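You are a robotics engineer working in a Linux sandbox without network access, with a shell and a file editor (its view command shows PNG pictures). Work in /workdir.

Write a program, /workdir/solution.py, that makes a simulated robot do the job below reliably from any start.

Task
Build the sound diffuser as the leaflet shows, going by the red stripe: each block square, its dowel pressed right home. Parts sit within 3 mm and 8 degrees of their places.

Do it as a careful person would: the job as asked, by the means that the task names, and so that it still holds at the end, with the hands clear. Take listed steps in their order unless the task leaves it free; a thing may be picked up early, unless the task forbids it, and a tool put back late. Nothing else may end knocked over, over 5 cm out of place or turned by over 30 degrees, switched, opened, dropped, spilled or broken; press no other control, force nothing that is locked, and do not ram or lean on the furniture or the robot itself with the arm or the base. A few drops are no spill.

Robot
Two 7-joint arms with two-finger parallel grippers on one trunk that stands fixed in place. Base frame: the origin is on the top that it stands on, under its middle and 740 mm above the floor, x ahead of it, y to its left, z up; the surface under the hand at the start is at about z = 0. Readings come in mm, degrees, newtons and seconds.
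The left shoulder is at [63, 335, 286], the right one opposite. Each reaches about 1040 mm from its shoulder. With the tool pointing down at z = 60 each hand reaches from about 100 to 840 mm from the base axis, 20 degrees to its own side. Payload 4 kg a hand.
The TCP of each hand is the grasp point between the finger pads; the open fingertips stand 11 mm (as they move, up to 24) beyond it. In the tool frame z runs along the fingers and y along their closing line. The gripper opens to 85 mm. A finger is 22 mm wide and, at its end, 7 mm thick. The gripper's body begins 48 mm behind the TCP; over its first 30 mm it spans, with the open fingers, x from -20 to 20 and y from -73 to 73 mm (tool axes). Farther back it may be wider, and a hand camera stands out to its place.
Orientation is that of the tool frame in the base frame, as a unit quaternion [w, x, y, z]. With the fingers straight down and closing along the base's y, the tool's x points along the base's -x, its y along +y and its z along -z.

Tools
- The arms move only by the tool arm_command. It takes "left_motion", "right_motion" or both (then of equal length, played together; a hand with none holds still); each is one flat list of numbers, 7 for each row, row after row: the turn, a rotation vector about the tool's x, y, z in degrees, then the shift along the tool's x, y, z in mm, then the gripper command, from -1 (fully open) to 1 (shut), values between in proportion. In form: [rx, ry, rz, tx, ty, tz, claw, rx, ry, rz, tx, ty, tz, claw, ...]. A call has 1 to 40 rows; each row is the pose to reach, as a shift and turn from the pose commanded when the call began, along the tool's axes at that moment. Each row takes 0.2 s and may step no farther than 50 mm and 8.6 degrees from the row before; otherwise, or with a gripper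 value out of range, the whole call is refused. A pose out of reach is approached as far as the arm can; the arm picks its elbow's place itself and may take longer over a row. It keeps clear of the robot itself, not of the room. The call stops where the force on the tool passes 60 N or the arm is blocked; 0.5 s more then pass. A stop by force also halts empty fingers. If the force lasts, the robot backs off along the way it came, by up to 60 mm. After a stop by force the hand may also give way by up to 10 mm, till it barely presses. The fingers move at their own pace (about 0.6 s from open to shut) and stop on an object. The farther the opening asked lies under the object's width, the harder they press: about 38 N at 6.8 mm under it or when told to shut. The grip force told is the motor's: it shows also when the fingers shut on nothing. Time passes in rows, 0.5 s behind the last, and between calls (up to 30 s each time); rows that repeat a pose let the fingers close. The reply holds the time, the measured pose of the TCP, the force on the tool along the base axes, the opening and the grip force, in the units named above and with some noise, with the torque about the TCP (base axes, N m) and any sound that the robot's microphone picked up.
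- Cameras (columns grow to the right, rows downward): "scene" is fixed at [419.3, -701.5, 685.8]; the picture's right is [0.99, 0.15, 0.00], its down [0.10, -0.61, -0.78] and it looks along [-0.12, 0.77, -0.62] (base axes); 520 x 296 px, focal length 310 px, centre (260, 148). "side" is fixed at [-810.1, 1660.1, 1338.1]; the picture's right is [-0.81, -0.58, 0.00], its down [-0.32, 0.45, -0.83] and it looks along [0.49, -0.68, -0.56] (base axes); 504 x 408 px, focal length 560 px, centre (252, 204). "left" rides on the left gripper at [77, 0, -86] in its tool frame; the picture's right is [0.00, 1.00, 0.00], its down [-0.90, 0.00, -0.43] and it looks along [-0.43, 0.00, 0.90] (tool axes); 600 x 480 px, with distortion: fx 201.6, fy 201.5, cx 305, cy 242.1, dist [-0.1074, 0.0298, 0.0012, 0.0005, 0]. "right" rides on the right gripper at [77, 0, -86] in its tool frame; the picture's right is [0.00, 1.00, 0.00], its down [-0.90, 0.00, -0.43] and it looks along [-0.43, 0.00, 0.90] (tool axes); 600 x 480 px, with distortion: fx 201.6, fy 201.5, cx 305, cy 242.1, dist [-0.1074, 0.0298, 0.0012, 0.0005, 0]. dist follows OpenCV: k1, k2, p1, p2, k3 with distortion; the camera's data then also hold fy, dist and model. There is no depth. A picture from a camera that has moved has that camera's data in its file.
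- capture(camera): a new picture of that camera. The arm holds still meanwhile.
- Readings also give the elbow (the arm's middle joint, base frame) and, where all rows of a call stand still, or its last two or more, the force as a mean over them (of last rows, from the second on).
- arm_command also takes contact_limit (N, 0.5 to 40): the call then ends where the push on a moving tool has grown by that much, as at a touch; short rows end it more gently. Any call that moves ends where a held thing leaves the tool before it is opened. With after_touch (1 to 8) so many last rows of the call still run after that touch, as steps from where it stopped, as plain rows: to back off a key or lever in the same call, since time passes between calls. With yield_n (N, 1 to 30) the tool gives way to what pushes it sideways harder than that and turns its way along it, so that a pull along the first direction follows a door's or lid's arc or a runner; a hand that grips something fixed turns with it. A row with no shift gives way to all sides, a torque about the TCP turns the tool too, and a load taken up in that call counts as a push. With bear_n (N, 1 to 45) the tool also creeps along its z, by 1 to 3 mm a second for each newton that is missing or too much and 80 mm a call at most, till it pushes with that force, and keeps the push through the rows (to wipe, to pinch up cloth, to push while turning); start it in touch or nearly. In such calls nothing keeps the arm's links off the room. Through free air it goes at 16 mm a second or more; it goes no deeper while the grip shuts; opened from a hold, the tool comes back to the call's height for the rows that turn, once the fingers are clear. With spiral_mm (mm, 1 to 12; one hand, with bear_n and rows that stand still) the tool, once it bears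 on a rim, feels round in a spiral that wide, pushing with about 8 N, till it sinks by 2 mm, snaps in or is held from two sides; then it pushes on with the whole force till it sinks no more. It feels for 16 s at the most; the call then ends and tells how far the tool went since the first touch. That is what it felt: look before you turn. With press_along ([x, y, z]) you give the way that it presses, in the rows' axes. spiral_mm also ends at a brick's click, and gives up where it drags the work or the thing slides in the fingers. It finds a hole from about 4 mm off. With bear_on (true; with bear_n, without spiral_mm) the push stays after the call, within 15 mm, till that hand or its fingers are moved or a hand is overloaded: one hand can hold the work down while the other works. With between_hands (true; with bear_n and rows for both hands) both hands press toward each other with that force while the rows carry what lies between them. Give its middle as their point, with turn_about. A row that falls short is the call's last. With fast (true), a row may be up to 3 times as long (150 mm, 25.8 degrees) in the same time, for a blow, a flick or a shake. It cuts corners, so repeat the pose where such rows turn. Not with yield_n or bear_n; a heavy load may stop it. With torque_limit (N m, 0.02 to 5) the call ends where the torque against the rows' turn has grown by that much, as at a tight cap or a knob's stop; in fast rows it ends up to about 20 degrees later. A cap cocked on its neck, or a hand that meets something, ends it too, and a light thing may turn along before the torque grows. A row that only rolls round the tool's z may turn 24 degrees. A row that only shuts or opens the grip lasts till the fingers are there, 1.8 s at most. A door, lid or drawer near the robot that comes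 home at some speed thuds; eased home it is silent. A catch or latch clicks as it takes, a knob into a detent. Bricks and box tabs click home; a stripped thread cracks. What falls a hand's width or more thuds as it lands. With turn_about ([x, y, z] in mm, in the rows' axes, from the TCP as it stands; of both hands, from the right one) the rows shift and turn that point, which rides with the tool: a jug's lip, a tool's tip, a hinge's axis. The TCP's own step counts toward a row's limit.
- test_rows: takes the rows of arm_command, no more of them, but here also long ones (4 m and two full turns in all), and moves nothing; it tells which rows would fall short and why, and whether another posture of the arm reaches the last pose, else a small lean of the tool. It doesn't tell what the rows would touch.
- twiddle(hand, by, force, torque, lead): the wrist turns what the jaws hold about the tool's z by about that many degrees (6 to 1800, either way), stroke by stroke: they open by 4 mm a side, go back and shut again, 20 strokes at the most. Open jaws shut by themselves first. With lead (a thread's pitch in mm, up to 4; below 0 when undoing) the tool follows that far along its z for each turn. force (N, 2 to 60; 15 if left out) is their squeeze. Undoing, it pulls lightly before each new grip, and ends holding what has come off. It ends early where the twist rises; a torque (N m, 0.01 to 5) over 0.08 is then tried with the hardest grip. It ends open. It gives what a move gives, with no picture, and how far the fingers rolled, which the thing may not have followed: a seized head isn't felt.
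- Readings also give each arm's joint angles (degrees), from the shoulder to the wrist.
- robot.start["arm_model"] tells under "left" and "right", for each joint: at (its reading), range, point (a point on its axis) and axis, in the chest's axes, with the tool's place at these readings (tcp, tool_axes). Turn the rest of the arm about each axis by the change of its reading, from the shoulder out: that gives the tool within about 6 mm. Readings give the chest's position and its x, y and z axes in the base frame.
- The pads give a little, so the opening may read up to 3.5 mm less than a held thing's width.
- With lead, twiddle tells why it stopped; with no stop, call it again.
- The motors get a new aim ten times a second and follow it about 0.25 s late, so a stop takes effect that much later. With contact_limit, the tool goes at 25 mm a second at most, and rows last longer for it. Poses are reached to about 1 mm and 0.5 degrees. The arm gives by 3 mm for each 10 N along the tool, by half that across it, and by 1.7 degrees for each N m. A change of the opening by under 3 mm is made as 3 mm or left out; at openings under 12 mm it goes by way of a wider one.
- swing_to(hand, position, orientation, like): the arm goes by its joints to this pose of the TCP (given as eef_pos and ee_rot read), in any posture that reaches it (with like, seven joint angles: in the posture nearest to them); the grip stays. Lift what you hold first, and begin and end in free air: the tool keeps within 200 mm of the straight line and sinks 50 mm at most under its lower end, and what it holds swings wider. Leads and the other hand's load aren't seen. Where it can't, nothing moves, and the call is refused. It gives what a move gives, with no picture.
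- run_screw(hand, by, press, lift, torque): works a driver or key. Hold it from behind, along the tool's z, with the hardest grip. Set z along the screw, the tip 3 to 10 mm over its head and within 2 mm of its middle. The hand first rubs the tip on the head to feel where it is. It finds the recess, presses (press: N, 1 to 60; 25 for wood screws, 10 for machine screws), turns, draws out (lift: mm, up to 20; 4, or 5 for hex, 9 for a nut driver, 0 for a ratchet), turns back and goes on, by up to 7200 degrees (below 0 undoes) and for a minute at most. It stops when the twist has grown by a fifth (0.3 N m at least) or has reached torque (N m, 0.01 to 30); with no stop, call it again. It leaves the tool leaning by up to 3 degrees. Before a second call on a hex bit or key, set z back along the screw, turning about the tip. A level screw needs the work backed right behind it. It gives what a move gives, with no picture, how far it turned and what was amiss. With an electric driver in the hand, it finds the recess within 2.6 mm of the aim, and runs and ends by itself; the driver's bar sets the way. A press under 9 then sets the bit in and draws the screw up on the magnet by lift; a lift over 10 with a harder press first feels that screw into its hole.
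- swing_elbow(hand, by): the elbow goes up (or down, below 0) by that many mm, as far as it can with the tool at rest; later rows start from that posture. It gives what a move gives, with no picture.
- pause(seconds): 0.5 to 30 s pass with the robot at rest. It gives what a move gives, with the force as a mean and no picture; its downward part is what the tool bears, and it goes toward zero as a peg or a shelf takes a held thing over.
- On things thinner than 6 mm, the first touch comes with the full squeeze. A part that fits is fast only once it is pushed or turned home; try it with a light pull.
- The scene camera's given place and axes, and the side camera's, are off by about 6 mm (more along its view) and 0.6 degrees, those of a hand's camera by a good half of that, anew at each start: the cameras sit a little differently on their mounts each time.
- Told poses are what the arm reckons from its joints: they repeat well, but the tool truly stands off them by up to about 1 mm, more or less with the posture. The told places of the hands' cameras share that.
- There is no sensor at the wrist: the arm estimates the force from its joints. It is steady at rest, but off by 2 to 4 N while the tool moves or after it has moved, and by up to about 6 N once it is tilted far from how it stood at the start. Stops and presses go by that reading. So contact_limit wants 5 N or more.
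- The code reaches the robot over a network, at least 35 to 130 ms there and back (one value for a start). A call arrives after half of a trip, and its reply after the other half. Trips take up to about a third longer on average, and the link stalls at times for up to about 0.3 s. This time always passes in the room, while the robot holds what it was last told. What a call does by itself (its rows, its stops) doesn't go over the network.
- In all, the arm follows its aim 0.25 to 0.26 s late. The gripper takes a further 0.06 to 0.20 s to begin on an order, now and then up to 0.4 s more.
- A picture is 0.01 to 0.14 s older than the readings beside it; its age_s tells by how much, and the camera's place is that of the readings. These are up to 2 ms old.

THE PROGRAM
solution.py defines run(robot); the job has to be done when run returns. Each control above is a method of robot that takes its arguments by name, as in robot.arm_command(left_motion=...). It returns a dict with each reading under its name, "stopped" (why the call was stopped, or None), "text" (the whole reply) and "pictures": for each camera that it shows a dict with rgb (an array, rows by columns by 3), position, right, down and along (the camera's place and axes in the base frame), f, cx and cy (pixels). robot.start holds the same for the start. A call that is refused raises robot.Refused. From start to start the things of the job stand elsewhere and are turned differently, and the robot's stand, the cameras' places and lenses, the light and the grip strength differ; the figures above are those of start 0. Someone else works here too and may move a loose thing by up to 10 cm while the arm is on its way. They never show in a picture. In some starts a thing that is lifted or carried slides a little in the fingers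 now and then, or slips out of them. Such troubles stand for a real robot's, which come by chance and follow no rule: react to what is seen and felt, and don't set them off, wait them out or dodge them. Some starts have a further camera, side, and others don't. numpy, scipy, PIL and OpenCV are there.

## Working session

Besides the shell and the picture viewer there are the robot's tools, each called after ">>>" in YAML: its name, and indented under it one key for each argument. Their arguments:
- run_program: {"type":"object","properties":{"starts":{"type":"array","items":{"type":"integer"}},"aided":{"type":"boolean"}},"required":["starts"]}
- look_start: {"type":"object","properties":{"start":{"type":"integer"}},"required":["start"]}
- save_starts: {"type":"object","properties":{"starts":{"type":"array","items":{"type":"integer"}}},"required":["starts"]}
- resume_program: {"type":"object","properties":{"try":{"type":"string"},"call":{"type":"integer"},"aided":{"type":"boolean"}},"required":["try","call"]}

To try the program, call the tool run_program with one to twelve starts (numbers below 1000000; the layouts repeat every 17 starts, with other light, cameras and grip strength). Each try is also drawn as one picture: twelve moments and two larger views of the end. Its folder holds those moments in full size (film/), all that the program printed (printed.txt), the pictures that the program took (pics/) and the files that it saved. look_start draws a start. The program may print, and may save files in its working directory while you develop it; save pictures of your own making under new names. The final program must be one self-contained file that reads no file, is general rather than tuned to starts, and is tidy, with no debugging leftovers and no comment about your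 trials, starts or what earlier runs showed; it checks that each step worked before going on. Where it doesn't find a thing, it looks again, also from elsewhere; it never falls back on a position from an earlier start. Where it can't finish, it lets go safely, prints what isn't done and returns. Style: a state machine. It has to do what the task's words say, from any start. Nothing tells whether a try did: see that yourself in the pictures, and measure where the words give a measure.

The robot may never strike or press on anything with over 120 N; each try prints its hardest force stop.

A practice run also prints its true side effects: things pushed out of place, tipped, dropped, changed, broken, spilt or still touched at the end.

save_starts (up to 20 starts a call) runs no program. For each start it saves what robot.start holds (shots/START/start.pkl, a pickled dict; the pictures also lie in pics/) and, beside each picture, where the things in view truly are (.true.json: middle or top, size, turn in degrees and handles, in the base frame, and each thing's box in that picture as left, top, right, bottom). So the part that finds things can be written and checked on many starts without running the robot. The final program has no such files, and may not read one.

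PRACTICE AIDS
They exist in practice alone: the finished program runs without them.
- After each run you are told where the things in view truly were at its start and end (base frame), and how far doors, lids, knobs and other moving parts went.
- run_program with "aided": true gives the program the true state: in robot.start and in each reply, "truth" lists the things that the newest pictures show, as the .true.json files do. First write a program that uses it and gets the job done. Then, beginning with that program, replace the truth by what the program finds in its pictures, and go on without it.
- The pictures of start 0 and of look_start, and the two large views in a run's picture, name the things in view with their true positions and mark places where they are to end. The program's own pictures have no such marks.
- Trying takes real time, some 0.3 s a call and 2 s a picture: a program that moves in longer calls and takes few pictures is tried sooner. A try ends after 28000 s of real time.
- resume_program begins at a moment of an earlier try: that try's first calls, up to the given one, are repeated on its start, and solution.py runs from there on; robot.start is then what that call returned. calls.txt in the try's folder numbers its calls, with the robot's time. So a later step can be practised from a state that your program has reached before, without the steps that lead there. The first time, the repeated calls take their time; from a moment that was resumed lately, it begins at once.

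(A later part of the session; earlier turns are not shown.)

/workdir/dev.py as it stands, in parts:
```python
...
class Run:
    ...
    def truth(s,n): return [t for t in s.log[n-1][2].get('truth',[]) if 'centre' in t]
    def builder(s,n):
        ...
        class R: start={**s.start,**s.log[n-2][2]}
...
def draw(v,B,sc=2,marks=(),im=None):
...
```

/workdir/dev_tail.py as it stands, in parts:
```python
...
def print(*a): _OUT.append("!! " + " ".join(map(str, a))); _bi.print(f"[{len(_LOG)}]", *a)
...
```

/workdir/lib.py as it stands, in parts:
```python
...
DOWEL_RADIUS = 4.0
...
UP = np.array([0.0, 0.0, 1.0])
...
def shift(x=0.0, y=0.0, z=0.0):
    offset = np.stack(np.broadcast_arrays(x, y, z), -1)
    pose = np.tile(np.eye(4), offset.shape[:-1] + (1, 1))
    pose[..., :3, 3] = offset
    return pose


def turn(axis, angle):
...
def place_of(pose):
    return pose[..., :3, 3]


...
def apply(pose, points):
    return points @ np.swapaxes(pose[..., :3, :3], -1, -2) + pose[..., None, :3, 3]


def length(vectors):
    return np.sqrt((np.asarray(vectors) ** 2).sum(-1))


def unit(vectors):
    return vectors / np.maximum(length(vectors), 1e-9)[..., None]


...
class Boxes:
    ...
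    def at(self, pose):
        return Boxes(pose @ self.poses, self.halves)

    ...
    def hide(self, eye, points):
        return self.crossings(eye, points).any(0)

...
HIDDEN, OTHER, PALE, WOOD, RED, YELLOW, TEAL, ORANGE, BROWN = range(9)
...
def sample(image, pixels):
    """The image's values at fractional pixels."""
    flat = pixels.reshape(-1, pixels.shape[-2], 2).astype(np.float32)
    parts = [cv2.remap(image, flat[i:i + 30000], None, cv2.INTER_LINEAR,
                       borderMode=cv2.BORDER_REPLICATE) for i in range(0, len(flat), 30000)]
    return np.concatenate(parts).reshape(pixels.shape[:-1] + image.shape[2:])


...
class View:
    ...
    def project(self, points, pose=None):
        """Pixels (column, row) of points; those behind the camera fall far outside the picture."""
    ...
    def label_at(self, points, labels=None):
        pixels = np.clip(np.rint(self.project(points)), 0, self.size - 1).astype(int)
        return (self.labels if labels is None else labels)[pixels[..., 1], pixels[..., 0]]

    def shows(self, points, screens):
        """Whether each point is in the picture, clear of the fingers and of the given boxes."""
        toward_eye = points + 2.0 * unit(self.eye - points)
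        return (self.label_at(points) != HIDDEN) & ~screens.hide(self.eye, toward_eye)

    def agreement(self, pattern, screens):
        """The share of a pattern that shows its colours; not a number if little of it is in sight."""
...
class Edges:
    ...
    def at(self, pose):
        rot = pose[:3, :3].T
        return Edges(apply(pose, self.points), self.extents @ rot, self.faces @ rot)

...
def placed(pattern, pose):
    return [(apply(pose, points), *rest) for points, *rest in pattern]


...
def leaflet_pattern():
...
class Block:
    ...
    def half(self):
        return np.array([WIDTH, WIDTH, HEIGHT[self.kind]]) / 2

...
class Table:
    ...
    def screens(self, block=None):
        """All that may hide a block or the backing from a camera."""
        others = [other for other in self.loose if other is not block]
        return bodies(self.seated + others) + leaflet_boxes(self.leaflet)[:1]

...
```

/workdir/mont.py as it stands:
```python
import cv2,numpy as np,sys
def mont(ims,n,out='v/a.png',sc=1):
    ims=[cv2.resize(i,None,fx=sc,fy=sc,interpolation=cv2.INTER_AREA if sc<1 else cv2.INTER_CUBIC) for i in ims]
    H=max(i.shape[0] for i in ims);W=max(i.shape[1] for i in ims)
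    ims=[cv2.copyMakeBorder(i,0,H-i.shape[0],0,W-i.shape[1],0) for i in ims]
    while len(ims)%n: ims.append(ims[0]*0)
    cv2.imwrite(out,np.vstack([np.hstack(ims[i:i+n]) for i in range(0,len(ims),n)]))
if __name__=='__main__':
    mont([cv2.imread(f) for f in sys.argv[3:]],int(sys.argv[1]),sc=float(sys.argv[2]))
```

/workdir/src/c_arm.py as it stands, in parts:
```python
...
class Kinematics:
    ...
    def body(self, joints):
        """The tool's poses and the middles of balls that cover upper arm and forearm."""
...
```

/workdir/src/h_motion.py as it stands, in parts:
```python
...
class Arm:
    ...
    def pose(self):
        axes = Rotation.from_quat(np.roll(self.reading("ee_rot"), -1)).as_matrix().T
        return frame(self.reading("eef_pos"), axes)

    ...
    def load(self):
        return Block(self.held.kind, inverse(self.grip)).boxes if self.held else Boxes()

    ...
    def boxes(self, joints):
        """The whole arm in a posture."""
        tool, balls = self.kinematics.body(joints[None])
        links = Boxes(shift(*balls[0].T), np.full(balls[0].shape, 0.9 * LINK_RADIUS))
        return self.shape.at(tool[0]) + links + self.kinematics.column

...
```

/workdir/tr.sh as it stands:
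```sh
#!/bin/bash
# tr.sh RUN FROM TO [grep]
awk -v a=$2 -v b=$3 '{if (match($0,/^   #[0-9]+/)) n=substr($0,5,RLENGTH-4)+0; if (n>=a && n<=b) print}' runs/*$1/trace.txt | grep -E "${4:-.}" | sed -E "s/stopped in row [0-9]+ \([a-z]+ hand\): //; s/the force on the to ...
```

>>> run_program:
  starts: [4,5,6,7,8,9,10,11,12,13,14,15]
  aided: true

```text
start 4: the program ran to its end; ended at 611 s after 298 calls; force stops 0; side effects: none; picture: runs/012_start4/film.png
truly, at the start (base frame, mm): diffuser backing middle [302.0, -81.0, 10.0], turned -57.0 degrees; long block middle [290.0, 170.0, 59.0], turned -90.0 degrees; tall block middle [291.0, 335.0, 25.0], turned 92.0 degrees; short block middle [94.0, 221.0, 22.0], turned -164.0 degrees; medium block middle [205.0, 120.0, 44.0], turned -90.0 degrees; short block middle [158.0, -385.0, 21.0], turned 42.0 degrees; medium block middle [289.0, -331.0, 44.0], turned -86.0 degrees; long block middle [477.0, 198.0, 20.0], turned -45.0 degrees; short block middle [201.0, -287.0, 29.0], turned -86.0 degrees; tall block middle [492.0, -387.0, 20.0], turned 92.0 degrees; long block middle [370.0, -275.0, 59.0], turned -86.0 degrees; diffuser leaflet middle [574.0, -66.0, 133.0], turned -90.0 degrees; block stand middle [289.0, -331.0, 10.0], turned -86.0 degrees; block rack middle [290.0, 170.0, 10.0], turned -90.0 degrees
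truly, at the end (base frame, mm): diffuser backing middle [302.0, -81.0, 10.0], turned -57.0 degrees; long block middle [337.0, -133.0, 59.0], turned -147.0 degrees; tall block middle [255.0, -87.0, 74.0], turned 33.0 degrees; short block middle [291.0, -63.0, 29.0], turned -147.0 degrees; medium block middle [314.0, -98.0, 44.0], turned -147.0 degrees; short block middle [372.0, -110.0, 29.0], turned 33.0 degrees; medium block middle [268.0, -28.0, 44.0], turned -57.0 degrees; long block middle [326.0, -40.0, 59.0], turned -147.0 degrees; short block middle [233.0, -51.0, 29.0], turned -56.0 degrees; tall block middle [349.0, -75.0, 74.0], turned -147.0 degrees; long block middle [279.0, -121.0, 59.0], turned -56.0 degrees; pink synthesizer lead middle [296.0, 531.0, 10.0]; yellow synthesizer lead middle [297.0, 473.0, 10.0]; small lead board middle [320.0, 473.0, 4.0], turned -90.0 degrees; red synthesizer lead middle [296.0, 415.0, 10.0]; pink mini jack plug middle [419.0, 516.0, 13.0], turned -90.0 degrees
[298] All ten blocks are home.
sim time 610.8 calls 298

start 5: the program ran to its end; ended at 668 s after 337 calls; force stops 0; side effects: none; picture: runs/012_start5/film.png
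truly, at the start (base frame, mm): diffuser backing middle [294.0, 181.0, 10.0], turned 80.0 degrees; long block middle [290.0, 420.0, 59.0], turned -90.0 degrees; tall block middle [375.0, 470.0, 74.0], turned -90.0 degrees; short block middle [85.0, 475.0, 22.0], turned 170.0 degrees; medium block middle [205.0, 370.0, 44.0], turned -90.0 degrees; short block middle [93.0, -112.0, 22.0], turned 13.0 degrees; medium block middle [310.0, -83.0, 44.0], turned -92.0 degrees; long block middle [375.0, 370.0, 59.0], turned -90.0 degrees; short block middle [227.0, -30.0, 29.0], turned -92.0 degrees; tall block middle [393.0, -136.0, 74.0], turned -92.0 degrees; long block middle [411.0, 75.0, 20.0], turned -23.0 degrees; diffuser leaflet middle [560.0, 147.0, 133.0], turned -92.0 degrees; block rack middle [290.0, 420.0, 10.0], turned -90.0 degrees; block stand middle [310.0, -83.0, 10.0], turned -92.0 degrees; red mini jack plug middle [419.0, 650.0, 13.0], turned -90.0 degrees; red mini jack plug middle [419.0, 680.0, 13.0], turned -90.0 degrees
truly, at the end (base frame, mm): diffuser backing middle [295.0, 181.0, 10.0], turned 80.0 degrees; long block middle [340.0, 195.0, 59.0], turned -99.0 degrees; tall block middle [258.0, 209.0, 74.0], turned 80.0 degrees; short block middle [264.0, 250.0, 29.0], turned 80.0 degrees; medium block middle [298.0, 202.0, 44.0], turned -100.0 degrees; short block middle [326.0, 112.0, 29.0], turned 80.0 degrees; medium block middle [284.0, 119.0, 44.0], turned -99.0 degrees; long block middle [305.0, 243.0, 59.0], turned -100.0 degrees; short block middle [291.0, 160.0, 29.0], turned -99.0 degrees; tall block middle [333.0, 153.0, 74.0], turned -100.0 degrees; long block middle [250.0, 167.0, 59.0], turned 81.0 degrees; block rack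 middle [290.0, 420.0, 10.0], turned -90.0 degrees; red synthesizer lead middle [296.0, 665.0, 10.0]; red mini jack plug middle [419.0, 650.0, 13.0], turned -90.0 degrees; yellow synthesizer lead middle [297.0, 723.0, 10.0]; red mini jack plug middle [419.0, 680.0, 13.0], turned -90.0 degrees
[281] carry: the tall block has slipped out of the fingers
[337] All ten blocks are home.
sim time 667.6 calls 337

start 6: the program ran to its end; ended at 909 s after 454 calls; force stops 0; side effects: none; picture: runs/012_start6/film.png
truly, at the start (base frame, mm): diffuser backing middle [254.0, -73.0, 10.0], turned -53.0 degrees; long block middle [290.0, 170.0, 59.0], turned -90.0 degrees; tall block middle [375.0, 220.0, 74.0], turned -90.0 degrees; short block middle [79.0, 163.0, 22.0], turned -22.0 degrees; medium block middle [205.0, 120.0, 44.0], turned -90.0 degrees; short block middle [106.0, -427.0, 22.0], turned 19.0 degrees; medium block middle [290.0, -330.0, 44.0], turned -90.0 degrees; long block middle [375.0, 120.0, 59.0], turned -90.0 degrees; short block middle [205.0, -280.0, 29.0], turned -90.0 degrees; tall block middle [375.0, -380.0, 74.0], turned -90.0 degrees; long block middle [375.0, -280.0, 59.0], turned -90.0 degrees; diffuser leaflet middle [547.0, 20.0, 133.0], turned -89.0 degrees; block rack middle [290.0, 170.0, 10.0], turned -90.0 degrees; block stand middle [290.0, -330.0, 10.0], turned -90.0 degrees
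truly, at the end (base frame, mm): diffuser backing middle [254.0, -73.0, 10.0], turned -53.0 degrees; long block middle [234.0, -115.0, 59.0], turned -143.0 degrees; tall block middle [208.0, -81.0, 74.0], turned -144.0 degrees; short block middle [183.0, -48.0, 29.0], turned -53.0 degrees; medium block middle [267.0, -90.0, 44.0], turned -143.0 degrees; medium block middle [217.0, -23.0, 44.0], turned -143.0 degrees; long block middle [276.0, -31.0, 59.0], turned -143.0 degrees; short block middle [326.0, -98.0, 29.0], turned -53.0 degrees; tall block middle [301.0, -65.0, 74.0], turned -54.0 degrees; long block middle [292.0, -124.0, 59.0], turned -53.0 degrees; pink synthesizer lead middle [296.0, 531.0, 10.0]; yellow synthesizer lead middle [297.0, 473.0, 10.0]; small lead board middle [320.0, 473.0, 4.0], turned -90.0 degrees; red synthesizer lead middle [296.0, 415.0, 10.0]; pink mini jack plug middle [419.0, 516.0, 13.0], turned -90.0 degrees; pink mini jack plug middle [419.0, 546.0, 13.0], turned -90.0 degrees
[167] carry: the medium block has slipped out of the fingers
[204] carry: the medium block has slipped out of the fingers
[396] grip: the tall block was not caught
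[454] All ten blocks are home.
sim time 908.6 calls 454

start 7: the program ran to its end; ended at 711 s after 350 calls; force stops 0; side effects: none; picture: runs/012_start7/film.png
truly, at the start (base frame, mm): diffuser backing middle [274.0, -133.0, 10.0], turned -91.0 degrees; long block middle [290.0, 120.0, 59.0], turned -90.0 degrees; tall block middle [522.0, 198.0, 20.0], turned 127.0 degrees; short block middle [65.0, 180.0, 22.0], turned 73.0 degrees; medium block middle [205.0, 70.0, 44.0], turned -90.0 degrees; short block middle [205.0, -506.0, 20.0], turned 51.0 degrees; medium block middle [290.0, -380.0, 44.0], turned -90.0 degrees; long block middle [353.0, -3.0, 34.0], turned 89.0 degrees; short block middle [177.0, -278.0, 19.0], turned -174.0 degrees; tall block middle [375.0, -430.0, 74.0], turned -90.0 degrees; long block middle [454.0, -304.0, 41.0], turned 87.0 degrees; diffuser leaflet middle [566.0, -160.0, 133.0], turned -90.0 degrees; block rack middle [290.0, 120.0, 10.0], turned -90.0 degrees; block stand middle [290.0, -380.0, 10.0], turned -90.0 degrees
truly, at the end (base frame, mm): diffuser backing middle [275.0, -133.0, 10.0], turned -91.0 degrees; long block middle [233.0, -154.0, 59.0], turned -92.0 degrees; tall block middle [316.0, -156.0, 74.0], turned 89.0 degrees; short block middle [234.0, -70.0, 29.0], turned 88.0 degrees; medium block middle [276.0, -71.0, 44.0], turned -91.0 degrees; short block middle [315.0, -197.0, 29.0], turned 179.0 degrees; medium block middle [274.0, -155.0, 44.0], turned -92.0 degrees; long block middle [317.0, -113.0, 59.0], turned 89.0 degrees; short block middle [275.0, -113.0, 29.0], turned -91.0 degrees; tall block middle [234.0, -110.0, 74.0], turned -2.0 degrees; long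 block middle [274.0, -196.0, 59.0], turned -92.0 degrees; pink synthesizer lead middle [296.0, 481.0, 10.0]; yellow synthesizer lead middle [297.0, 423.0, 10.0]; small lead board middle [320.0, 423.0, 4.0], turned -90.0 degrees; pink mini jack plug middle [419.0, 496.0, 13.0], turned -90.0 degrees; block stand middle [290.0, -380.0, 10.0], turned -90.0 degrees
[226] grip: the long block has slipped out of the fingers
[350] All ten blocks are home.
sim time 711.4 calls 350

start 8: the program ran to its end; ended at 974 s after 468 calls; force stops 0; side effects: none; picture: runs/012_start8/film.png
truly, at the start (base frame, mm): diffuser backing middle [289.0, -144.0, 10.0], turned 4.0 degrees; long block middle [286.0, 128.0, 59.0], turned -90.0 degrees; tall block middle [371.0, 178.0, 74.0], turned -90.0 degrees; short block middle [66.0, 184.0, 22.0], turned 87.0 degrees; medium block middle [201.0, 78.0, 44.0], turned -90.0 degrees; short block middle [116.0, -421.0, 22.0], turned 45.0 degrees; medium block middle [290.0, -380.0, 44.0], turned -90.0 degrees; long block middle [371.0, 78.0, 59.0], turned -90.0 degrees; short block middle [246.0, -273.0, 22.0], turned -89.0 degrees; tall block middle [375.0, -430.0, 74.0], turned -90.0 degrees; long block middle [438.0, -238.0, 20.0], turned 74.0 degrees; diffuser leaflet middle [577.0, -143.0, 133.0], turned -90.0 degrees; block stand middle [290.0, -380.0, 10.0], turned -90.0 degrees; block rack middle [286.0, 128.0, 10.0], turned -90.0 degrees
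truly, at the end (base frame, mm): diffuser backing middle [289.0, -144.0, 10.0], turned 4.0 degrees; long block middle [265.0, -103.0, 59.0], turned -87.0 degrees; tall block middle [271.0, -187.0, 74.0], turned -87.0 degrees; short block middle [349.0, -98.0, 29.0], turned 4.0 degrees; medium block middle [310.0, -143.0, 44.0], turned 4.0 degrees; short block middle [229.0, -190.0, 29.0], turned -86.0 degrees; medium block middle [226.0, -148.0, 44.0], turned -86.0 degrees; long block middle [312.0, -184.0, 59.0], turned -86.0 degrees; short block middle [268.0, -145.0, 29.0], turned -87.0 degrees; tall block middle [307.0, -100.0, 74.0], turned 4.0 degrees; long block middle [352.0, -140.0, 59.0], turned 93.0 degrees; pink synthesizer lead middle [296.0, 481.0, 10.0]; yellow synthesizer lead middle [296.0, 423.0, 10.0]; small lead board middle [320.0, 423.0, 4.0], turned -90.0 degrees; pink mini jack plug middle [419.0, 496.0, 13.0], turned -90.0 degrees; block stand middle [290.0, -380.0, 10.0], turned -90.0 degrees
[101] approach: a short block is not where it was
[137] carry: there is no clear way for the right arm
[174] approach: there is no clear way for the right arm
[377] grip: the tall block was not caught
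[412] grip: the tall block has slipped out of the fingers
[467] All ten blocks are home.
sim time 973.8 calls 467

start 9: the program ran to its end; ended at 974 s after 485 calls; force stops 0; side effects: none; picture: runs/012_start9/film.png
truly, at the start (base frame, mm): diffuser backing middle [257.0, -129.0, 10.0], turned -178.0 degrees; long block middle [290.0, 120.0, 59.0], turned -90.0 degrees; tall block middle [375.0, 170.0, 74.0], turned -90.0 degrees; short block middle [52.0, 157.0, 22.0], turned 62.0 degrees; medium block middle [214.0, -4.0, 27.0], turned -76.0 degrees; short block middle [139.0, -380.0, 20.0], turned 70.0 degrees; medium block middle [291.0, -391.0, 44.0], turned -94.0 degrees; long block middle [375.0, 70.0, 59.0], turned -90.0 degrees; short block middle [209.0, -336.0, 29.0], turned -94.0 degrees; tall block middle [513.0, -371.0, 22.0], turned 85.0 degrees; long block middle [379.0, -346.0, 59.0], turned -94.0 degrees; diffuser leaflet middle [570.0, -147.0, 133.0], turned -95.0 degrees; block stand middle [291.0, -391.0, 10.0], turned -94.0 degrees; block rack middle [290.0, 120.0, 10.0], turned -90.0 degrees
truly, at the end (base frame, mm): diffuser backing middle [257.0, -129.0, 10.0], turned -178.0 degrees; long block middle [194.0, -131.0, 59.0], turned -88.0 degrees; tall block middle [276.0, -86.0, 74.0], turned -178.0 degrees; short block middle [318.0, -85.0, 29.0], turned 2.0 degrees; medium block middle [236.0, -129.0, 44.0], turned -88.0 degrees; short block middle [278.0, -128.0, 29.0], turned -87.0 degrees; medium block middle [320.0, -127.0, 44.0], turned -88.0 degrees; long block middle [234.0, -87.0, 59.0], turned -88.0 degrees; short block middle [195.0, -173.0, 29.0], turned -89.0 degrees; tall block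 middle [237.0, -171.0, 74.0], turned -178.0 degrees; long block middle [279.0, -170.0, 59.0], turned -88.0 degrees; pink synthesizer lead middle [296.0, 481.0, 10.0]; yellow synthesizer lead middle [296.0, 423.0, 10.0]; small lead board middle [320.0, 423.0, 4.0], turned -90.0 degrees; block stand middle [291.0, -391.0, 10.0], turned -94.0 degrees; pink mini jack plug middle [419.0, 496.0, 13.0], turned -90.0 degrees
[224] grip: the long block has slipped out of the fingers
[304] approach: there is no clear way for the right arm
[355] align: the backing does not show as it should
[386] align: the backing does not show as it should
[485] All ten blocks are home.
sim time 974.0 calls 485

start 10: the program ran to its end; ended at 642 s after 320 calls; force stops 0; side effects: none; picture: runs/012_start10/film.png
truly, at the start (base frame, mm): diffuser backing middle [225.0, -117.0, 10.0], turned -90.0 degrees; long block middle [282.0, 110.0, 59.0], turned -95.0 degrees; tall block middle [371.0, 153.0, 74.0], turned -95.0 degrees; short block middle [70.0, 149.0, 22.0], turned 145.0 degrees; medium block middle [193.0, 0.0, 36.0], turned 5.0 degrees; short block middle [104.0, -491.0, 22.0], turned -172.0 degrees; medium block middle [290.0, -380.0, 44.0], turned -90.0 degrees; long block middle [362.0, 53.0, 59.0], turned -95.0 degrees; short block middle [184.0, -256.0, 19.0], turned -8.0 degrees; tall block middle [469.0, -532.0, 20.0], turned 22.0 degrees; long block middle [375.0, -330.0, 59.0], turned -90.0 degrees; block stand middle [290.0, -380.0, 10.0], turned -90.0 degrees; diffuser leaflet middle [559.0, -91.0, 133.0], turned -84.0 degrees; block rack middle [282.0, 110.0, 10.0], turned -95.0 degrees
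truly, at the end (base frame, mm): diffuser backing middle [224.0, -117.0, 10.0], turned -90.0 degrees; long block middle [183.0, -139.0, 59.0], turned -89.0 degrees; tall block middle [266.0, -139.0, 74.0], turned -90.0 degrees; short block middle [224.0, -96.0, 29.0], turned 91.0 degrees; medium block middle [224.0, -54.0, 44.0], turned -90.0 degrees; short block middle [182.0, -54.0, 29.0], turned 1.0 degrees; medium block middle [225.0, -138.0, 44.0], turned -90.0 degrees; long block middle [266.0, -96.0, 59.0], turned -90.0 degrees; short block middle [267.0, -180.0, 29.0], turned -89.0 degrees; tall block middle [181.0, -98.0, 74.0], turned 1.0 degrees; long block middle [225.0, -180.0, 59.0], turned -90.0 degrees; small lead board middle [320.0, 423.0, 4.0], turned -90.0 degrees; block stand middle [290.0, -380.0, 10.0], turned -90.0 degrees; red synthesizer lead middle [296.0, 365.0, 10.0]; red mini jack plug middle [419.0, 380.0, 13.0], turned -90.0 degrees; red mini jack plug middle [419.0, 350.0, 13.0], turned -90.0 degrees
[320] All ten blocks are home.
sim time 642.3 calls 320

start 11: the program ran to its end; ended at 741 s after 342 calls; force stops 0; side effects: none; picture: runs/012_start11/film.png
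truly, at the start (base frame, mm): diffuser backing middle [321.0, -170.0, 10.0], turned -5.0 degrees; long block middle [290.0, 120.0, 59.0], turned -90.0 degrees; tall block middle [501.0, 177.0, 20.0], turned -104.0 degrees; short block middle [198.0, 255.0, 20.0], turned -124.0 degrees; medium block middle [221.0, -29.0, 20.0], turned 155.0 degrees; short block middle [119.0, -467.0, 22.0], turned -91.0 degrees; medium block middle [290.0, -380.0, 44.0], turned -90.0 degrees; long block middle [375.0, 70.0, 59.0], turned -90.0 degrees; short block middle [205.0, -330.0, 29.0], turned -90.0 degrees; tall block middle [507.0, -421.0, 20.0], turned 103.0 degrees; long block middle [462.0, -371.0, 20.0], turned 97.0 degrees; diffuser leaflet middle [573.0, -118.0, 133.0], turned -89.0 degrees; block stand middle [290.0, -380.0, 10.0], turned -90.0 degrees; block rack middle [290.0, 120.0, 10.0], turned -90.0 degrees
truly, at the end (base frame, mm): diffuser backing middle [319.0, -171.0, 10.0], turned -5.0 degrees; long block middle [302.0, -127.0, 59.0], turned -95.0 degrees; tall block middle [344.0, -131.0, 74.0], turned -96.0 degrees; short block middle [386.0, -134.0, 29.0], turned -5.0 degrees; medium block middle [340.0, -172.0, 44.0], turned 85.0 degrees; short block middle [299.0, -169.0, 29.0], turned -5.0 degrees; medium block middle [257.0, -165.0, 44.0], turned -95.0 degrees; long block middle [383.0, -176.0, 59.0], turned -95.0 degrees; short block middle [253.0, -207.0, 29.0], turned -96.0 degrees; tall block middle [295.0, -210.0, 74.0], turned -6.0 degrees; long block middle [336.0, -214.0, 59.0], turned 84.0 degrees; pink synthesizer lead middle [296.0, 481.0, 10.0]; yellow synthesizer lead middle [297.0, 423.0, 10.0]; small lead board middle [320.0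, 423.0, 4.0], turned -90.0 degrees; pink mini jack plug middle [419.0, 496.0, 13.0], turned -90.0 degrees; block stand middle [290.0, -380.0, 10.0], turned -90.0 degrees
[341] All ten blocks are home.
sim time 741.0 calls 341

start 12: the program ran to its end; ended at 772 s after 382 calls; force stops 0; side effects: none; picture: runs/012_start12/film.png
truly, at the start (base frame, mm): diffuser backing middle [270.0, -35.0, 10.0], turned -91.0 degrees; long block middle [286.0, 211.0, 59.0], turned -100.0 degrees; tall block middle [500.0, 253.0, 20.0], turned 80.0 degrees; short block middle [176.0, 301.0, 28.0], turned 139.0 degrees; medium block middle [213.0, 102.0, 28.0], turned 175.0 degrees; short block middle [186.0, -413.0, 20.0], turned -180.0 degrees; medium block middle [290.0, -280.0, 44.0], turned -90.0 degrees; long block middle [361.0, 147.0, 59.0], turned -100.0 degrees; short block middle [205.0, -230.0, 29.0], turned -90.0 degrees; tall block middle [499.0, -316.0, 20.0], turned 101.0 degrees; long block middle [453.0, -219.0, 42.0], turned 87.0 degrees; diffuser leaflet middle [567.0, -66.0, 133.0], turned -93.0 degrees; block rack middle [286.0, 211.0, 10.0], turned -100.0 degrees; block stand middle [290.0, -280.0, 10.0], turned -90.0 degrees
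truly, at the end (base frame, mm): diffuser backing middle [270.0, -35.0, 10.0], turned -91.0 degrees; long block middle [228.0, -55.0, 59.0], turned -91.0 degrees; tall block middle [500.0, 253.0, 20.0], turned 80.0 degrees; short block middle [229.0, 29.0, 29.0], turned 90.0 degrees; medium block middle [270.0, -56.0, 44.0], turned 89.0 degrees; short block middle [271.0, -14.0, 29.0], turned 89.0 degrees; medium block middle [272.0, 28.0, 44.0], turned -91.0 degrees; long block middle [269.0, -99.0, 59.0], turned -91.0 degrees; short block middle [311.0, -99.0, 29.0], turned -91.0 degrees; tall block middle [499.0, -316.0, 20.0], turned 101.0 degrees; long block middle [453.0, -219.0, 42.0], turned 87.0 degrees; diffuser leaflet middle [567.0, -66.0, 133.0], turned -93.0 degrees; block stand middle [290.0, -280.0, 10.0], turned -90.0 degrees; yellow synthesizer lead middle [297.0, 523.0, 10.0]; red synthesizer lead middle [296.0, 465.0, 10.0]; pink synthesizer lead middle [296.0, 581.0, 10.0]
[180] grip: the long block has slipped out of the fingers
[261] approach: the leaflet is not where it was
[292] approach: the leaflet is not where it was
[322] approach: the leaflet is not where it was
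[352] approach: the leaflet is not where it was
[382] approach: the leaflet is not where it was
sim time 771.8 calls 382

start 13: the program ran to its end; ended at 689 s after 338 calls; force stops 0; side effects: none; picture: runs/012_start13/film.png
truly, at the start (base frame, mm): diffuser backing middle [303.0, 42.0, 10.0], turned -64.0 degrees; long block middle [273.0, 282.0, 59.0], turned -90.0 degrees; tall block middle [476.0, 350.0, 20.0], turned -89.0 degrees; short block middle [190.0, 382.0, 21.0], turned 154.0 degrees; medium block middle [188.0, 232.0, 44.0], turned -90.0 degrees; short block middle [94.0, -236.0, 22.0], turned -69.0 degrees; medium block middle [290.0, -230.0, 44.0], turned -90.0 degrees; long block middle [469.0, 208.0, 22.0], turned 85.0 degrees; short block middle [220.0, -108.0, 20.0], turned 105.0 degrees; tall block middle [375.0, -280.0, 74.0], turned -90.0 degrees; long block middle [375.0, -180.0, 59.0], turned -90.0 degrees; diffuser leaflet middle [565.0, -22.0, 133.0], turned -84.0 degrees; block stand middle [290.0, -230.0, 10.0], turned -90.0 degrees; block rack middle [273.0, 282.0, 10.0], turned -90.0 degrees; red mini jack plug middle [419.0, 500.0, 13.0], turned -90.0 degrees; red mini jack plug middle [419.0, 530.0, 13.0], turned -90.0 degrees
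truly, at the end (base frame, mm): diffuser backing middle [302.0, 42.0, 10.0], turned -64.0 degrees; long block middle [330.0, 79.0, 59.0], turned -155.0 degrees; tall block middle [348.0, 41.0, 74.0], turned -64.0 degrees; short block middle [236.0, 81.0, 29.0], turned 115.0 degrees; medium block middle [311.0, 23.0, 44.0], turned -64.0 degrees; short block middle [292.0, 61.0, 29.0], turned 26.0 degrees; medium block middle [274.0, 99.0, 44.0], turned -65.0 degrees; long block middle [273.0, 5.0, 59.0], turned 116.0 degrees; short block middle [367.0, 3.0, 29.0], turned 116.0 degrees; tall block middle [255.0, 43.0, 74.0], turned -64.0 degrees; long block middle [329.0, -15.0, 59.0], turned -65.0 degrees; red synthesizer lead middle [296.0, 515.0, 10.0]; yellow synthesizer lead middle [297.0, 573.0, 10.0]; small lead board middle [320.0, 573.0, 4.0], turned -90.0 degrees; pink synthesizer lead middle [296.0, 631.0, 10.0]; red mini jack plug middle [419.0, 530.0, 13.0], turned -90.0 degrees
[338] All ten blocks are home.
sim time 688.5 calls 338

start 14: the program ran to its end; ended at 548 s after 294 calls; force stops 0; side effects: none; picture: runs/012_start14/film.png
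truly, at the start (base frame, mm): diffuser backing middle [320.0, -30.0, 10.0], turned 166.0 degrees; long block middle [290.0, 220.0, 59.0], turned -90.0 degrees; tall block middle [366.0, 410.0, 27.0], turned 17.0 degrees; short block middle [168.0, 322.0, 19.0], turned -44.0 degrees; medium block middle [205.0, 170.0, 44.0], turned -90.0 degrees; short block middle [219.0, -415.0, 22.0], turned 73.0 degrees; medium block middle [282.0, -280.0, 44.0], turned -89.0 degrees; long block middle [375.0, 170.0, 59.0], turned -90.0 degrees; short block middle [196.0, -232.0, 29.0], turned -89.0 degrees; tall block middle [344.0, -452.0, 20.0], turned 177.0 degrees; long block middle [366.0, -229.0, 59.0], turned -89.0 degrees; diffuser leaflet middle [575.0, 85.0, 133.0], turned -89.0 degrees; block stand middle [282.0, -280.0, 10.0], turned -89.0 degrees; block rack middle [290.0, 220.0, 10.0], turned -90.0 degrees
truly, at the end (base frame, mm): diffuser backing middle [319.0, -30.0, 10.0], turned 166.0 degrees; long block middle [330.0, -75.0, 59.0], turned -103.0 degrees; tall block middle [289.0, -66.0, 74.0], turned -104.0 degrees; short block middle [248.0, -56.0, 29.0], turned -14.0 degrees; medium block middle [299.0, -25.0, 44.0], turned -104.0 degrees; short block middle [340.0, -35.0, 29.0], turned 76.0 degrees; medium block middle [381.0, -45.0, 44.0], turned -103.0 degrees; long block middle [259.0, -15.0, 59.0], turned -104.0 degrees; short block middle [391.0, -4.0, 29.0], turned -14.0 degrees; tall block middle [350.0, 6.0, 74.0], turned -104.0 degrees; long block middle [309.0, 16.0, 59.0], turned -14.0 degrees; yellow synthesizer lead middle [297.0, 523.0, 10.0]; red synthesizer lead middle [294.0, 468.0, 10.0]; pink synthesizer lead middle [296.0,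 581.0, 10.0]; small lead board middle [320.0, 523.0, 4.0], turned -90.0 degrees; yellow mini jack plug middle [419.0, 508.0, 13.0], turned -90.0 degrees
[294] All ten blocks are home.
sim time 547.6 calls 294

start 15: the program ran to its end; ended at 1804 s after 1092 calls; force stops 0; side effects: tile block is still touched; picture: runs/012_start15/film.png
truly, at the start (base frame, mm): diffuser backing middle [223.0, -111.0, 10.0], turned -179.0 degrees; long block middle [290.0, 120.0, 59.0], turned -90.0 degrees; tall block middle [303.0, 294.0, 26.0], turned 177.0 degrees; short block middle [63.0, 179.0, 22.0], turned -81.0 degrees; medium block middle [205.0, 70.0, 44.0], turned -90.0 degrees; short block middle [108.0, -432.0, 22.0], turned -76.0 degrees; medium block middle [290.0, -380.0, 44.0], turned -90.0 degrees; long block middle [375.0, 70.0, 59.0], turned -90.0 degrees; short block middle [257.0, -264.0, 19.0], turned -143.0 degrees; tall block middle [344.0, -559.0, 20.0], turned 178.0 degrees; long block middle [375.0, -330.0, 59.0], turned -90.0 degrees; diffuser leaflet middle [562.0, -178.0, 133.0], turned -96.0 degrees; block stand middle [290.0, -380.0, 10.0], turned -90.0 degrees; block rack middle [290.0, 120.0, 10.0], turned -90.0 degrees
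truly, at the end (base frame, mm): diffuser backing middle [224.0, -111.0, 10.0], turned -178.0 degrees; long block middle [201.0, -70.0, 59.0], turned -89.0 degrees; tall block middle [243.0, -69.0, 74.0], turned 92.0 degrees; short block middle [286.0, -68.0, 29.0], turned -89.0 degrees; medium block middle [203.0, -112.0, 44.0], turned -88.0 degrees; short block middle [162.0, -155.0, 29.0], turned 2.0 degrees; medium block middle [287.0, -110.0, 44.0], turned -89.0 degrees; long block middle [161.0, -113.0, 59.0], turned -88.0 degrees; short block middle [245.0, -111.0, 29.0], turned -178.0 degrees; tall block middle [432.0, -503.0, 56.0], turned 150.0 degrees; long block middle [246.0, -153.0, 59.0], turned -88.0 degrees; block stand middle [290.0, -380.0, 10.0], turned -90.0 degrees; pink synthesizer lead middle [296.0, 481.0, 10.0]; yellow synthesizer lead middle [296.0, 423.0, 10.0]; small lead board middle [320.0, 423.0, 4.0], turned -90.0 degrees; pink mini jack plug middle [419.0, 496.0, 13.0], turned -90.0 degrees
sim time 1803.9 calls 1092
```

```bash
cd /workdir; python3 summ.py '012_*' | grep -vE ': I [0-9.]+ -?[0-9.]+\*( -?[0-9.]+)?( !! All ten.*)?$' | cut -c1-170 | awk '/start15/{f=1;c=0} /start[^1]|start1[0-4]/{f=0} {c++; if(!f||c<8) print}'
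```

```text
== runs/012_start10
medi l c6.3 p60+ lay #97: L
tall l c1.7 p0 (2,2) #262: I 4.6 -5.3* seated0.94[2.3, -0.1, -0.1, -0.1, 0.3, 0.2]
== runs/012_start11
medi r c5.1 p90- lay #147: L
long r c16.5 p90- lay #241: L
== runs/012_start12
shor r c4.8 p0 (0,0) #71: g(2,-3,1) I 5.5 -0.1*
medi r c2.5 p15- (0,1) #123: g(0,-4,-0) I 4.8 -0.6*
long r c1.8 p0 (2,0) #172: !! grip: the long block has slipped out of the fingers
long r c6.4 p30- (1,2) #256: !! approach: the leaflet is not where it was
long r c5.2 p30- (1,2) #288: !! approach: the leaflet is not where it was
long r c5.2 p30- (1,2) #318: !! approach: the leaflet is not where it was
long r c5.2 p30- (1,2) #348: !! approach: the leaflet is not where it was
long r c5.1 p30- (1,2) #378: !! approach: the leaflet is not where it was
== runs/012_start13
long r c9.4 p90- lay #217: L
tall l c6.3 p90+ lay #289: L
== runs/012_start14
shor l c4.0 p15+ (1,1) #71: g(-1,3,2) I 11.7 -0.1* -0.1
== runs/012_start15
tall r c7.6 p90- lay #271: L
tall r c5.1 p90- lay #291: L
tall r c5.1 p90- lay #309: L
tall r c5.0 p90- lay #327: L
tall r c5.1 p90- lay #345: L
tall r c5.0 p90- lay #363: L
== runs/012_start4
long l c8.4 p45- (1,2) #215: g(1,-4,-0) I 4.7 -0.6*
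== runs/012_start5
shor l c5.1 p30- (3,2) #96: g(3,0,4) I 8.0 -0.7*
tall l c2.5 p15- (2,2) #271: !! carry: the tall block has slipped out of the fingers
tall l c14.7 p75- (2,2) #307: I 10.4 2.6* 2.6 seated0.74[-1.0, 0.1, -0.5, -0.2, -0.0, 1.9] !! All ten blocks are home.
== runs/012_start6
shor l c3.6 p0 (3,2) #70: I -3.9 -6.2 PRESS proud-0.7*
medi l c4.8 p15- (0,1) #156: !! carry: the medium block has slipped out of the fingers
medi l c3.1 p0 (0,1) #193: !! carry: the medium block has slipped out of the fingers
medi l c37.9 p90- tug #229:
medi l c8.5 p105- lay #241: L
medi l c6.1 p45- (0,1) #264: g(0,-4,1) I 5.0 -0.2*
long l c1.9 p0 (2,0) #311: g(0,-4,-1) I 8.6 6.8 3.1*
tall r c2.0 p0 (1,0) #385:
tall r c11.1 p120+ lay #389: !! grip: the tall block was not caught
== runs/012_start7
shor r c8.7 p45- (3,2) #97: g(2,-5,-0) I 8.9 0.1* 0.1
long r c11.0 p60+ (1,2) #218: !! grip: the long block has slipped out of the fingers
tall r c2.2 p0 (1,0) #277: I 6.5 -0.1* seated0.81[-2.5, -0.0, -0.4, 0.3, -0.5, -0.8]
tall r c6.0 p105+ lay #301: L
== runs/012_start8
shor l c4.2 p0 (1,1) #70: g(0,-4,-1) I 5.1 -5.1*
shor r c8.7 p30- (0,0) #95: !! approach: a short block is not where it was
shor r c17.8 p120- lay #128: !! carry: there is no clear way for the right arm L
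shor l c7.4 p45- (0,0) #174: !! approach: there is no clear way for the right arm
long l c1.9 p0 (1,2) #286: I 12.8 1.6 -6.2 PRESS proud-0.9*
tall r c3.0 p0 (2,2) #346: g(0,-9,-0) I 11.0 -0.9* -0.9
tall r c9.8 p105+ lay #370: !! grip: the tall block was not caught
tall l c1.9 p0 (1,0) #405: !! grip: the tall block has slipped out of the fingers
== runs/012_start9
shor r c17.2 p135+ lay #96: L
medi r c4.0 p15- (0,1) #142: g(1,-13,1) I 5.1 -3.1*
long r c2.0 p15- (1,2) #217: !! grip: the long block has slipped out of the fingers
tall r c2.0 p0 (1,0) #300:
tall r c12.7 p60+ (2,2) #304: !! approach: there is no clear way for the right arm
tall l c1.8 p0 (1,0) #332:
tall r c16.2 p60+ (2,2) #336: !! align: the backing does not show as it should g(-4,-0,4) !! align: the backing does not show as it should I 7.1 -1.3*
tall r c1.8 p0 (1,0) #427:
tall r c9.4 p120+ lay #432: L
```

```bash
cd /workdir && ./tr.sh 012_start6 385 397 'JOB|close|confirm|<8' ; ./tr.sh 012_start8 370 378 'JOB|close|confirm|<8';  ./tr.sh 012_start9 300 437 'JOB|close|confirm|!!|backing 0.[0-5]'; ./tr.sh 012_start12 256 262 'JOB|confirm'; cat > t_v.py <<'EOF'
from dev import *
ims=[]
for a in sys.argv[1:]:
    r,n=a.split(':');R=Run(r);n=min(R.snap,key=lambda k:abs(k-int(n)));b,v=R.builder(n);ims.append(draw(v,b.table.boxes()+b.arm.load.at(v.tool),1)[:400])
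mont(ims,2 if len(ims)==4 else min(3,len(ims)))
EOF
python3 t_v.py 012_start6:389 012_start6:393 012_start8:374 012_start12:261 012_start9:304 012_start9:355
```

```text
JOB tall [375.5 220.6 80.8] axis[-0. -0. 1.] right cost 2.0 phi 0 cam 0.0 lean 1 open 62.0 -> (1, 0)
 close tall 0.97 0.96 [-0.4 0.3 -0.8 0.3 0.4 -0.2]
JOB tall [375.2 220.2 79.9] axis[ 0. 0. -1.] right cost 11.1 phi 120 cam 0.9 lean 60 open 62.0 -> [ 68. 160. 20.]
 close tall 0.98 0.98 [-0.1 -0.1 0.6 0.1 -0.1 0.1]
JOB tall [ 281.5 -829.6 172.4] axis[-0.1 0.7 -0.7] right cost 9.8 phi 105 cam 1.0 lean 57 open 62.0 -> [ 296. -716. 20.]
 close tall 0.40 0.32 [ 1. -0.7 0.5 -0.9 0.9 0.1]
JOB tall [375.1 169.4 80.4] axis[-0. 0. 1.] right cost 2.0 phi 0 cam 0.0 lean 0 open 62.0 -> (1, 0)
 close tall 0.89 0.89 [-0.1 -0.4 -1.4 -0.4 -0.4 0.6]
JOB tall [ 519.2 -370.1 20.5] axis[1. 0. 0.] right cost 12.7 phi 60 cam 0.9 lean 29 open 62.0 -> (2, 2)
!! approach: there is no clear way for the right arm
JOB tall [375. 169.5 80.1] axis[0. 0. 1.] left cost 1.8 phi 0 cam 0.0 lean 0 open 62.0 -> (1, 0)
 close tall 0.96 0.96 [ 1. 0.4 0. 0.5 -0.1 -0.2]
JOB tall [ 518.9 -369.9 20.8] axis[1. 0. 0.] right cost 16.2 phi 60 cam 0.9 lean 29 open 62.0 -> (2, 2)
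 close tall 0.92 0.93 [-0.5 0.7 -0.5 1.3 -0.7 -4.5]
 backing 0.50 [(0, 0), (2, 2)] [ 256.5 -128.9 20. ] -178.18
 backing 0.33 [(0, 0), (1, 1)] [ 256.5 -129. 20. ] -178.18
!! align: the backing does not show as it should
 backing 0.33 [(0, 2), (2, 2)] [ 256.4 -128.8 20. ] -178.21
!! align: the backing does not show as it should
JOB tall [375.2 169.5 79.9] axis[0. 0. 1.] right cost 1.8 phi 0 cam 0.0 lean 0 open 62.0 -> (1, 0)
 close tall 0.95 0.95 [ 0.3 -0.2 -1.5 0.5 -0.5 0.5]
JOB tall [375.5 169.3 78.4] axis[ 0. 0. -1.] right cost 9.4 phi 120 cam 0.9 lean 60 open 62.0 -> [300. 156. 40.]
 close tall 0.96 0.96 [ 0. 0. -0.8 -0. 0.1 0.3]
 confirm a long block [228.2 -56.2 64.9] 0.71
JOB long [ 457.3 -220.5 48.5] axis[ 0.6 -0. 0.8] right cost 6.4 phi 30 cam -0.5 lean 8 open 62.0 -> (1, 2)
 confirm the leaflet [467.4 -62.6 -0. ] 0.51
```

View /workdir/v/a.png

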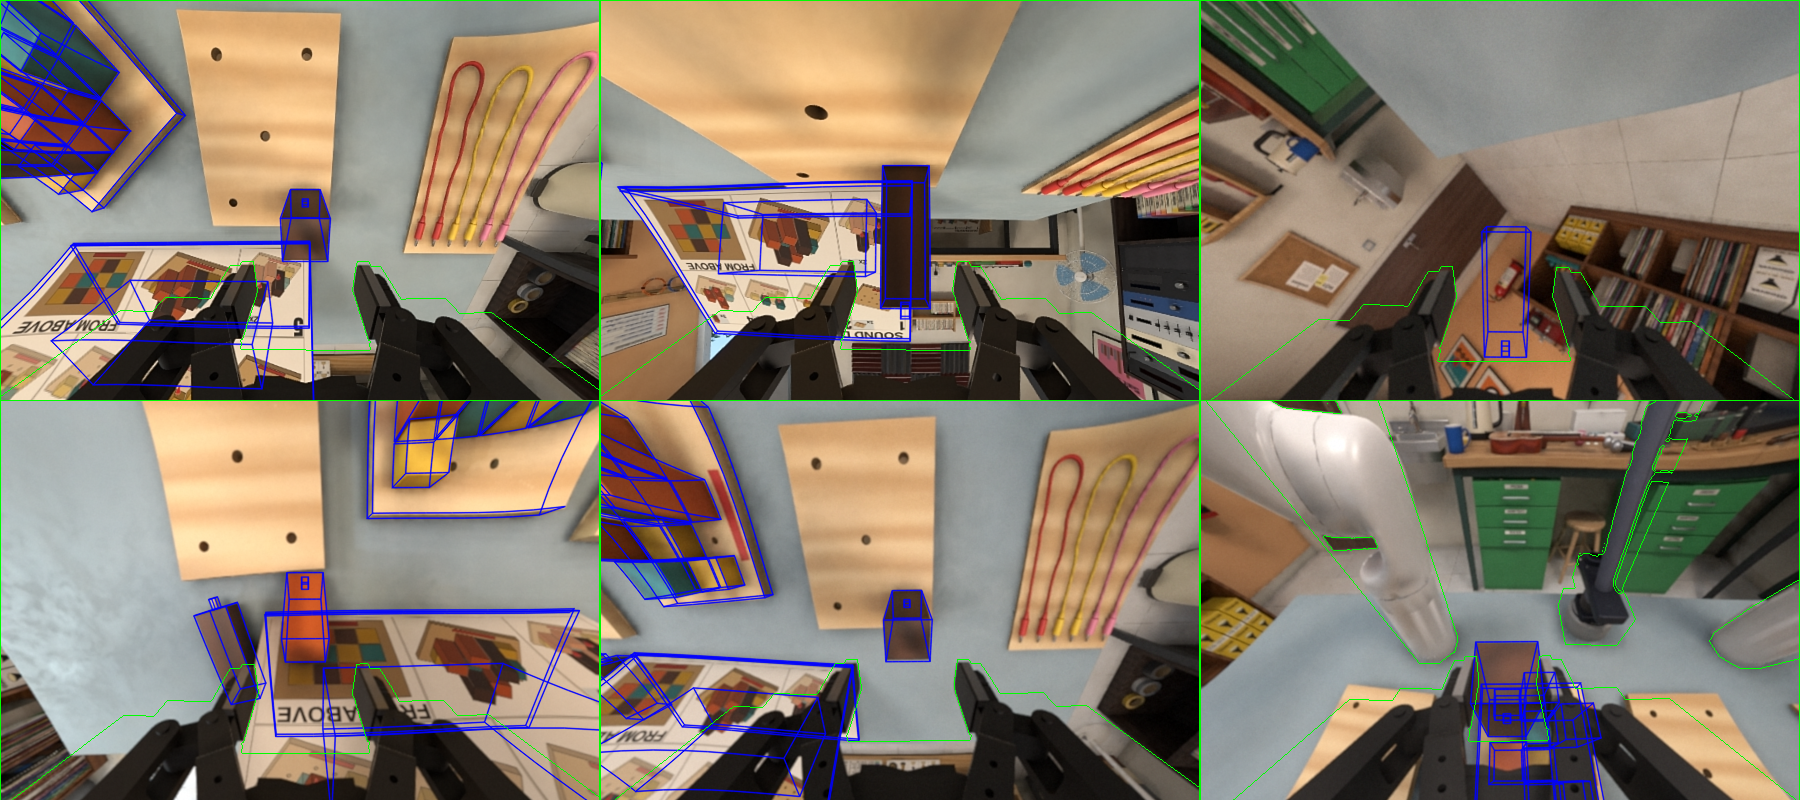

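```bash
cd /workdir && ./tr.sh 012_start8 0 405 'block tall|== survey'; cat > t_dow.py <<'EOF'
from dev import *
from collections import defaultdict
D=defaultdict(list);LF=[]
for d in sorted(glob.glob('runs/012_*'))+sorted(glob.glob('runs/011_*')):
    R=Run(os.path.basename(d))
    for n,k in list(R.snap.items())[:110]:
        if k['state'] not in('approach','check') : continue
        b,v=R.builder(n);t=b.table
        for blk in t.loose+t.seated:
            if length(v.eye-place_of(blk.pose))>400: continue
            T=[x for x in R.truth(n) if x['name']==blk.kind+' block' and length(place_of(blk.pose@shift(z=-6.5))-x['centre'])<4]
            if not T: continue
            for real,pose in((1,blk.pose),(0,blk.pose@turn('x',180))):
                axis = apply(pose, np.outer(-blk.half[2] - np.array([2.0, 5.0, 8.0, 11.0]), UP))
                aside = 2.3 * DOWEL_RADIUS * unit(np.cross(pose[:3, 2], v.eye - axis))
                points = np.array([axis, axis + aside, axis - aside])
                seen = v.shows(points.reshape(-1, 3), t.screens()).reshape(3, -1).all(0)
                m,l,r = np.log(sample(v.rgb, v.project(points)) + 10)
                c=np.minimum(length(m-l),length(m-r));lab=v.label_at(points)
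                far=points+30*unit(points-v.eye)
                on=blk.body.hide(v.eye,far.reshape(-1,3)).reshape(3,-1).all(0)
                s=seen&on
                if s.any(): D[blk.kind,real].append((c[s].mean(),np.isin(lab[0][s],(WOOD,YELLOW)).mean()))
        sight=v.eye-place_of(t.leaflet)
        if length(sight)<450 and unit(sight)[2]>.25:
          row=[]
          for dx,dy in((0,0),(30,0),(0,30),(-60,-20)):
            pat=placed(leaflet_pattern(),t.leaflet@shift(dx,dy));P_=np.concatenate([p for p,*_ in pat]);blank=np.concatenate([[c==(PALE,)]*len(p) for p,c,_ in pat])
            seen=v.shows(P_,t.screens());li=np.log(sample(v.rgb,v.project(P_))[:,2]+10)
            row.append((li[seen&blank][:,None]>li[seen&~blank]+.15).mean() if seen.mean()>.4 else np.nan)
          LF.append(row+[v.agreement(placed(leaflet_pattern(),t.leaflet),t.screens())])
np.set_printoptions(precision=2)
for k in sorted(D): a=np.array(D[k]);print(k,len(a),np.percentile(a[:,0],[0,10,50,90,99,100]),a[:,1].mean().round(2))
print(np.nanpercentile(LF,[0,1,10,50,90,99,100],axis=0).T)
EOF
python3 t_dow.py
```

```text
== survey t=0 #0
 block tall [ 374.5 -429.3 79.9] 0.87 6
 block tall [370. 178.3 80.4] 0.81 4
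== survey t=212 #101
 block tall [ 374.5 -429.3 79.4] 0.89 5
 block tall [369.8 178.3 80.4] 0.87 4
== survey t=300 #138
 block tall [ 374.3 -429.1 79.4] 0.85 5
 block tall [369.7 178.4 80.4] 0.86 4
== survey t=386 #174
 block tall [ 374.9 -429.4 78.8] 0.85 4
 block tall [ 281.5 -829.6 172.4] 0.36 3
 block tall [ 269. -772.5 241.9] 0.00 2
 block tall [ 412.8 -798.2 157.2] 0.25 3
 block tall [ 389.2 -755.6 188.1] 0.32 2
 block tall [369.4 180.2 78.8] 0.00 2
== survey t=801 #378
 block tall [369.8 178.2 80.1] 0.88 4
('long', 0) 277 [0.01 0.02 0.05 0.11 0.25 0.4 ] 0.0
('long', 1) 26 [0.18 0.4  1.42 2.04 2.21 2.23] 0.96
('medium', 0) 320 [0.02 0.03 0.07 0.13 0.38 0.45] 0.0
('medium', 1) 7 [0.71 0.86 1.16 1.82 2.02 2.04] 1.0
('short', 0) 524 [0.   0.03 0.07 0.14 0.34 0.4 ] 1.0
('short', 1) 9 [0.1  0.25 0.74 1.11 1.12 1.12] 1.0
('tall', 0) 72 [0.02 0.03 0.07 0.17 0.34 0.55] 0.02
('tall', 1) 43 [0.4  0.79 1.68 2.36 2.44 2.44] 1.0
[[0.65 0.71 0.89 1.   1.   1.   1.  ]
 [0.29 0.29 0.38 0.48 0.59 0.68 0.69]
 [0.38 0.38 0.38 0.38 0.38 0.38 0.38]
 [0.01 0.08 0.18 0.31 0.38 0.49 0.58]
 [0.51 0.51 0.74 0.98 1.   1.   1.  ]]
```

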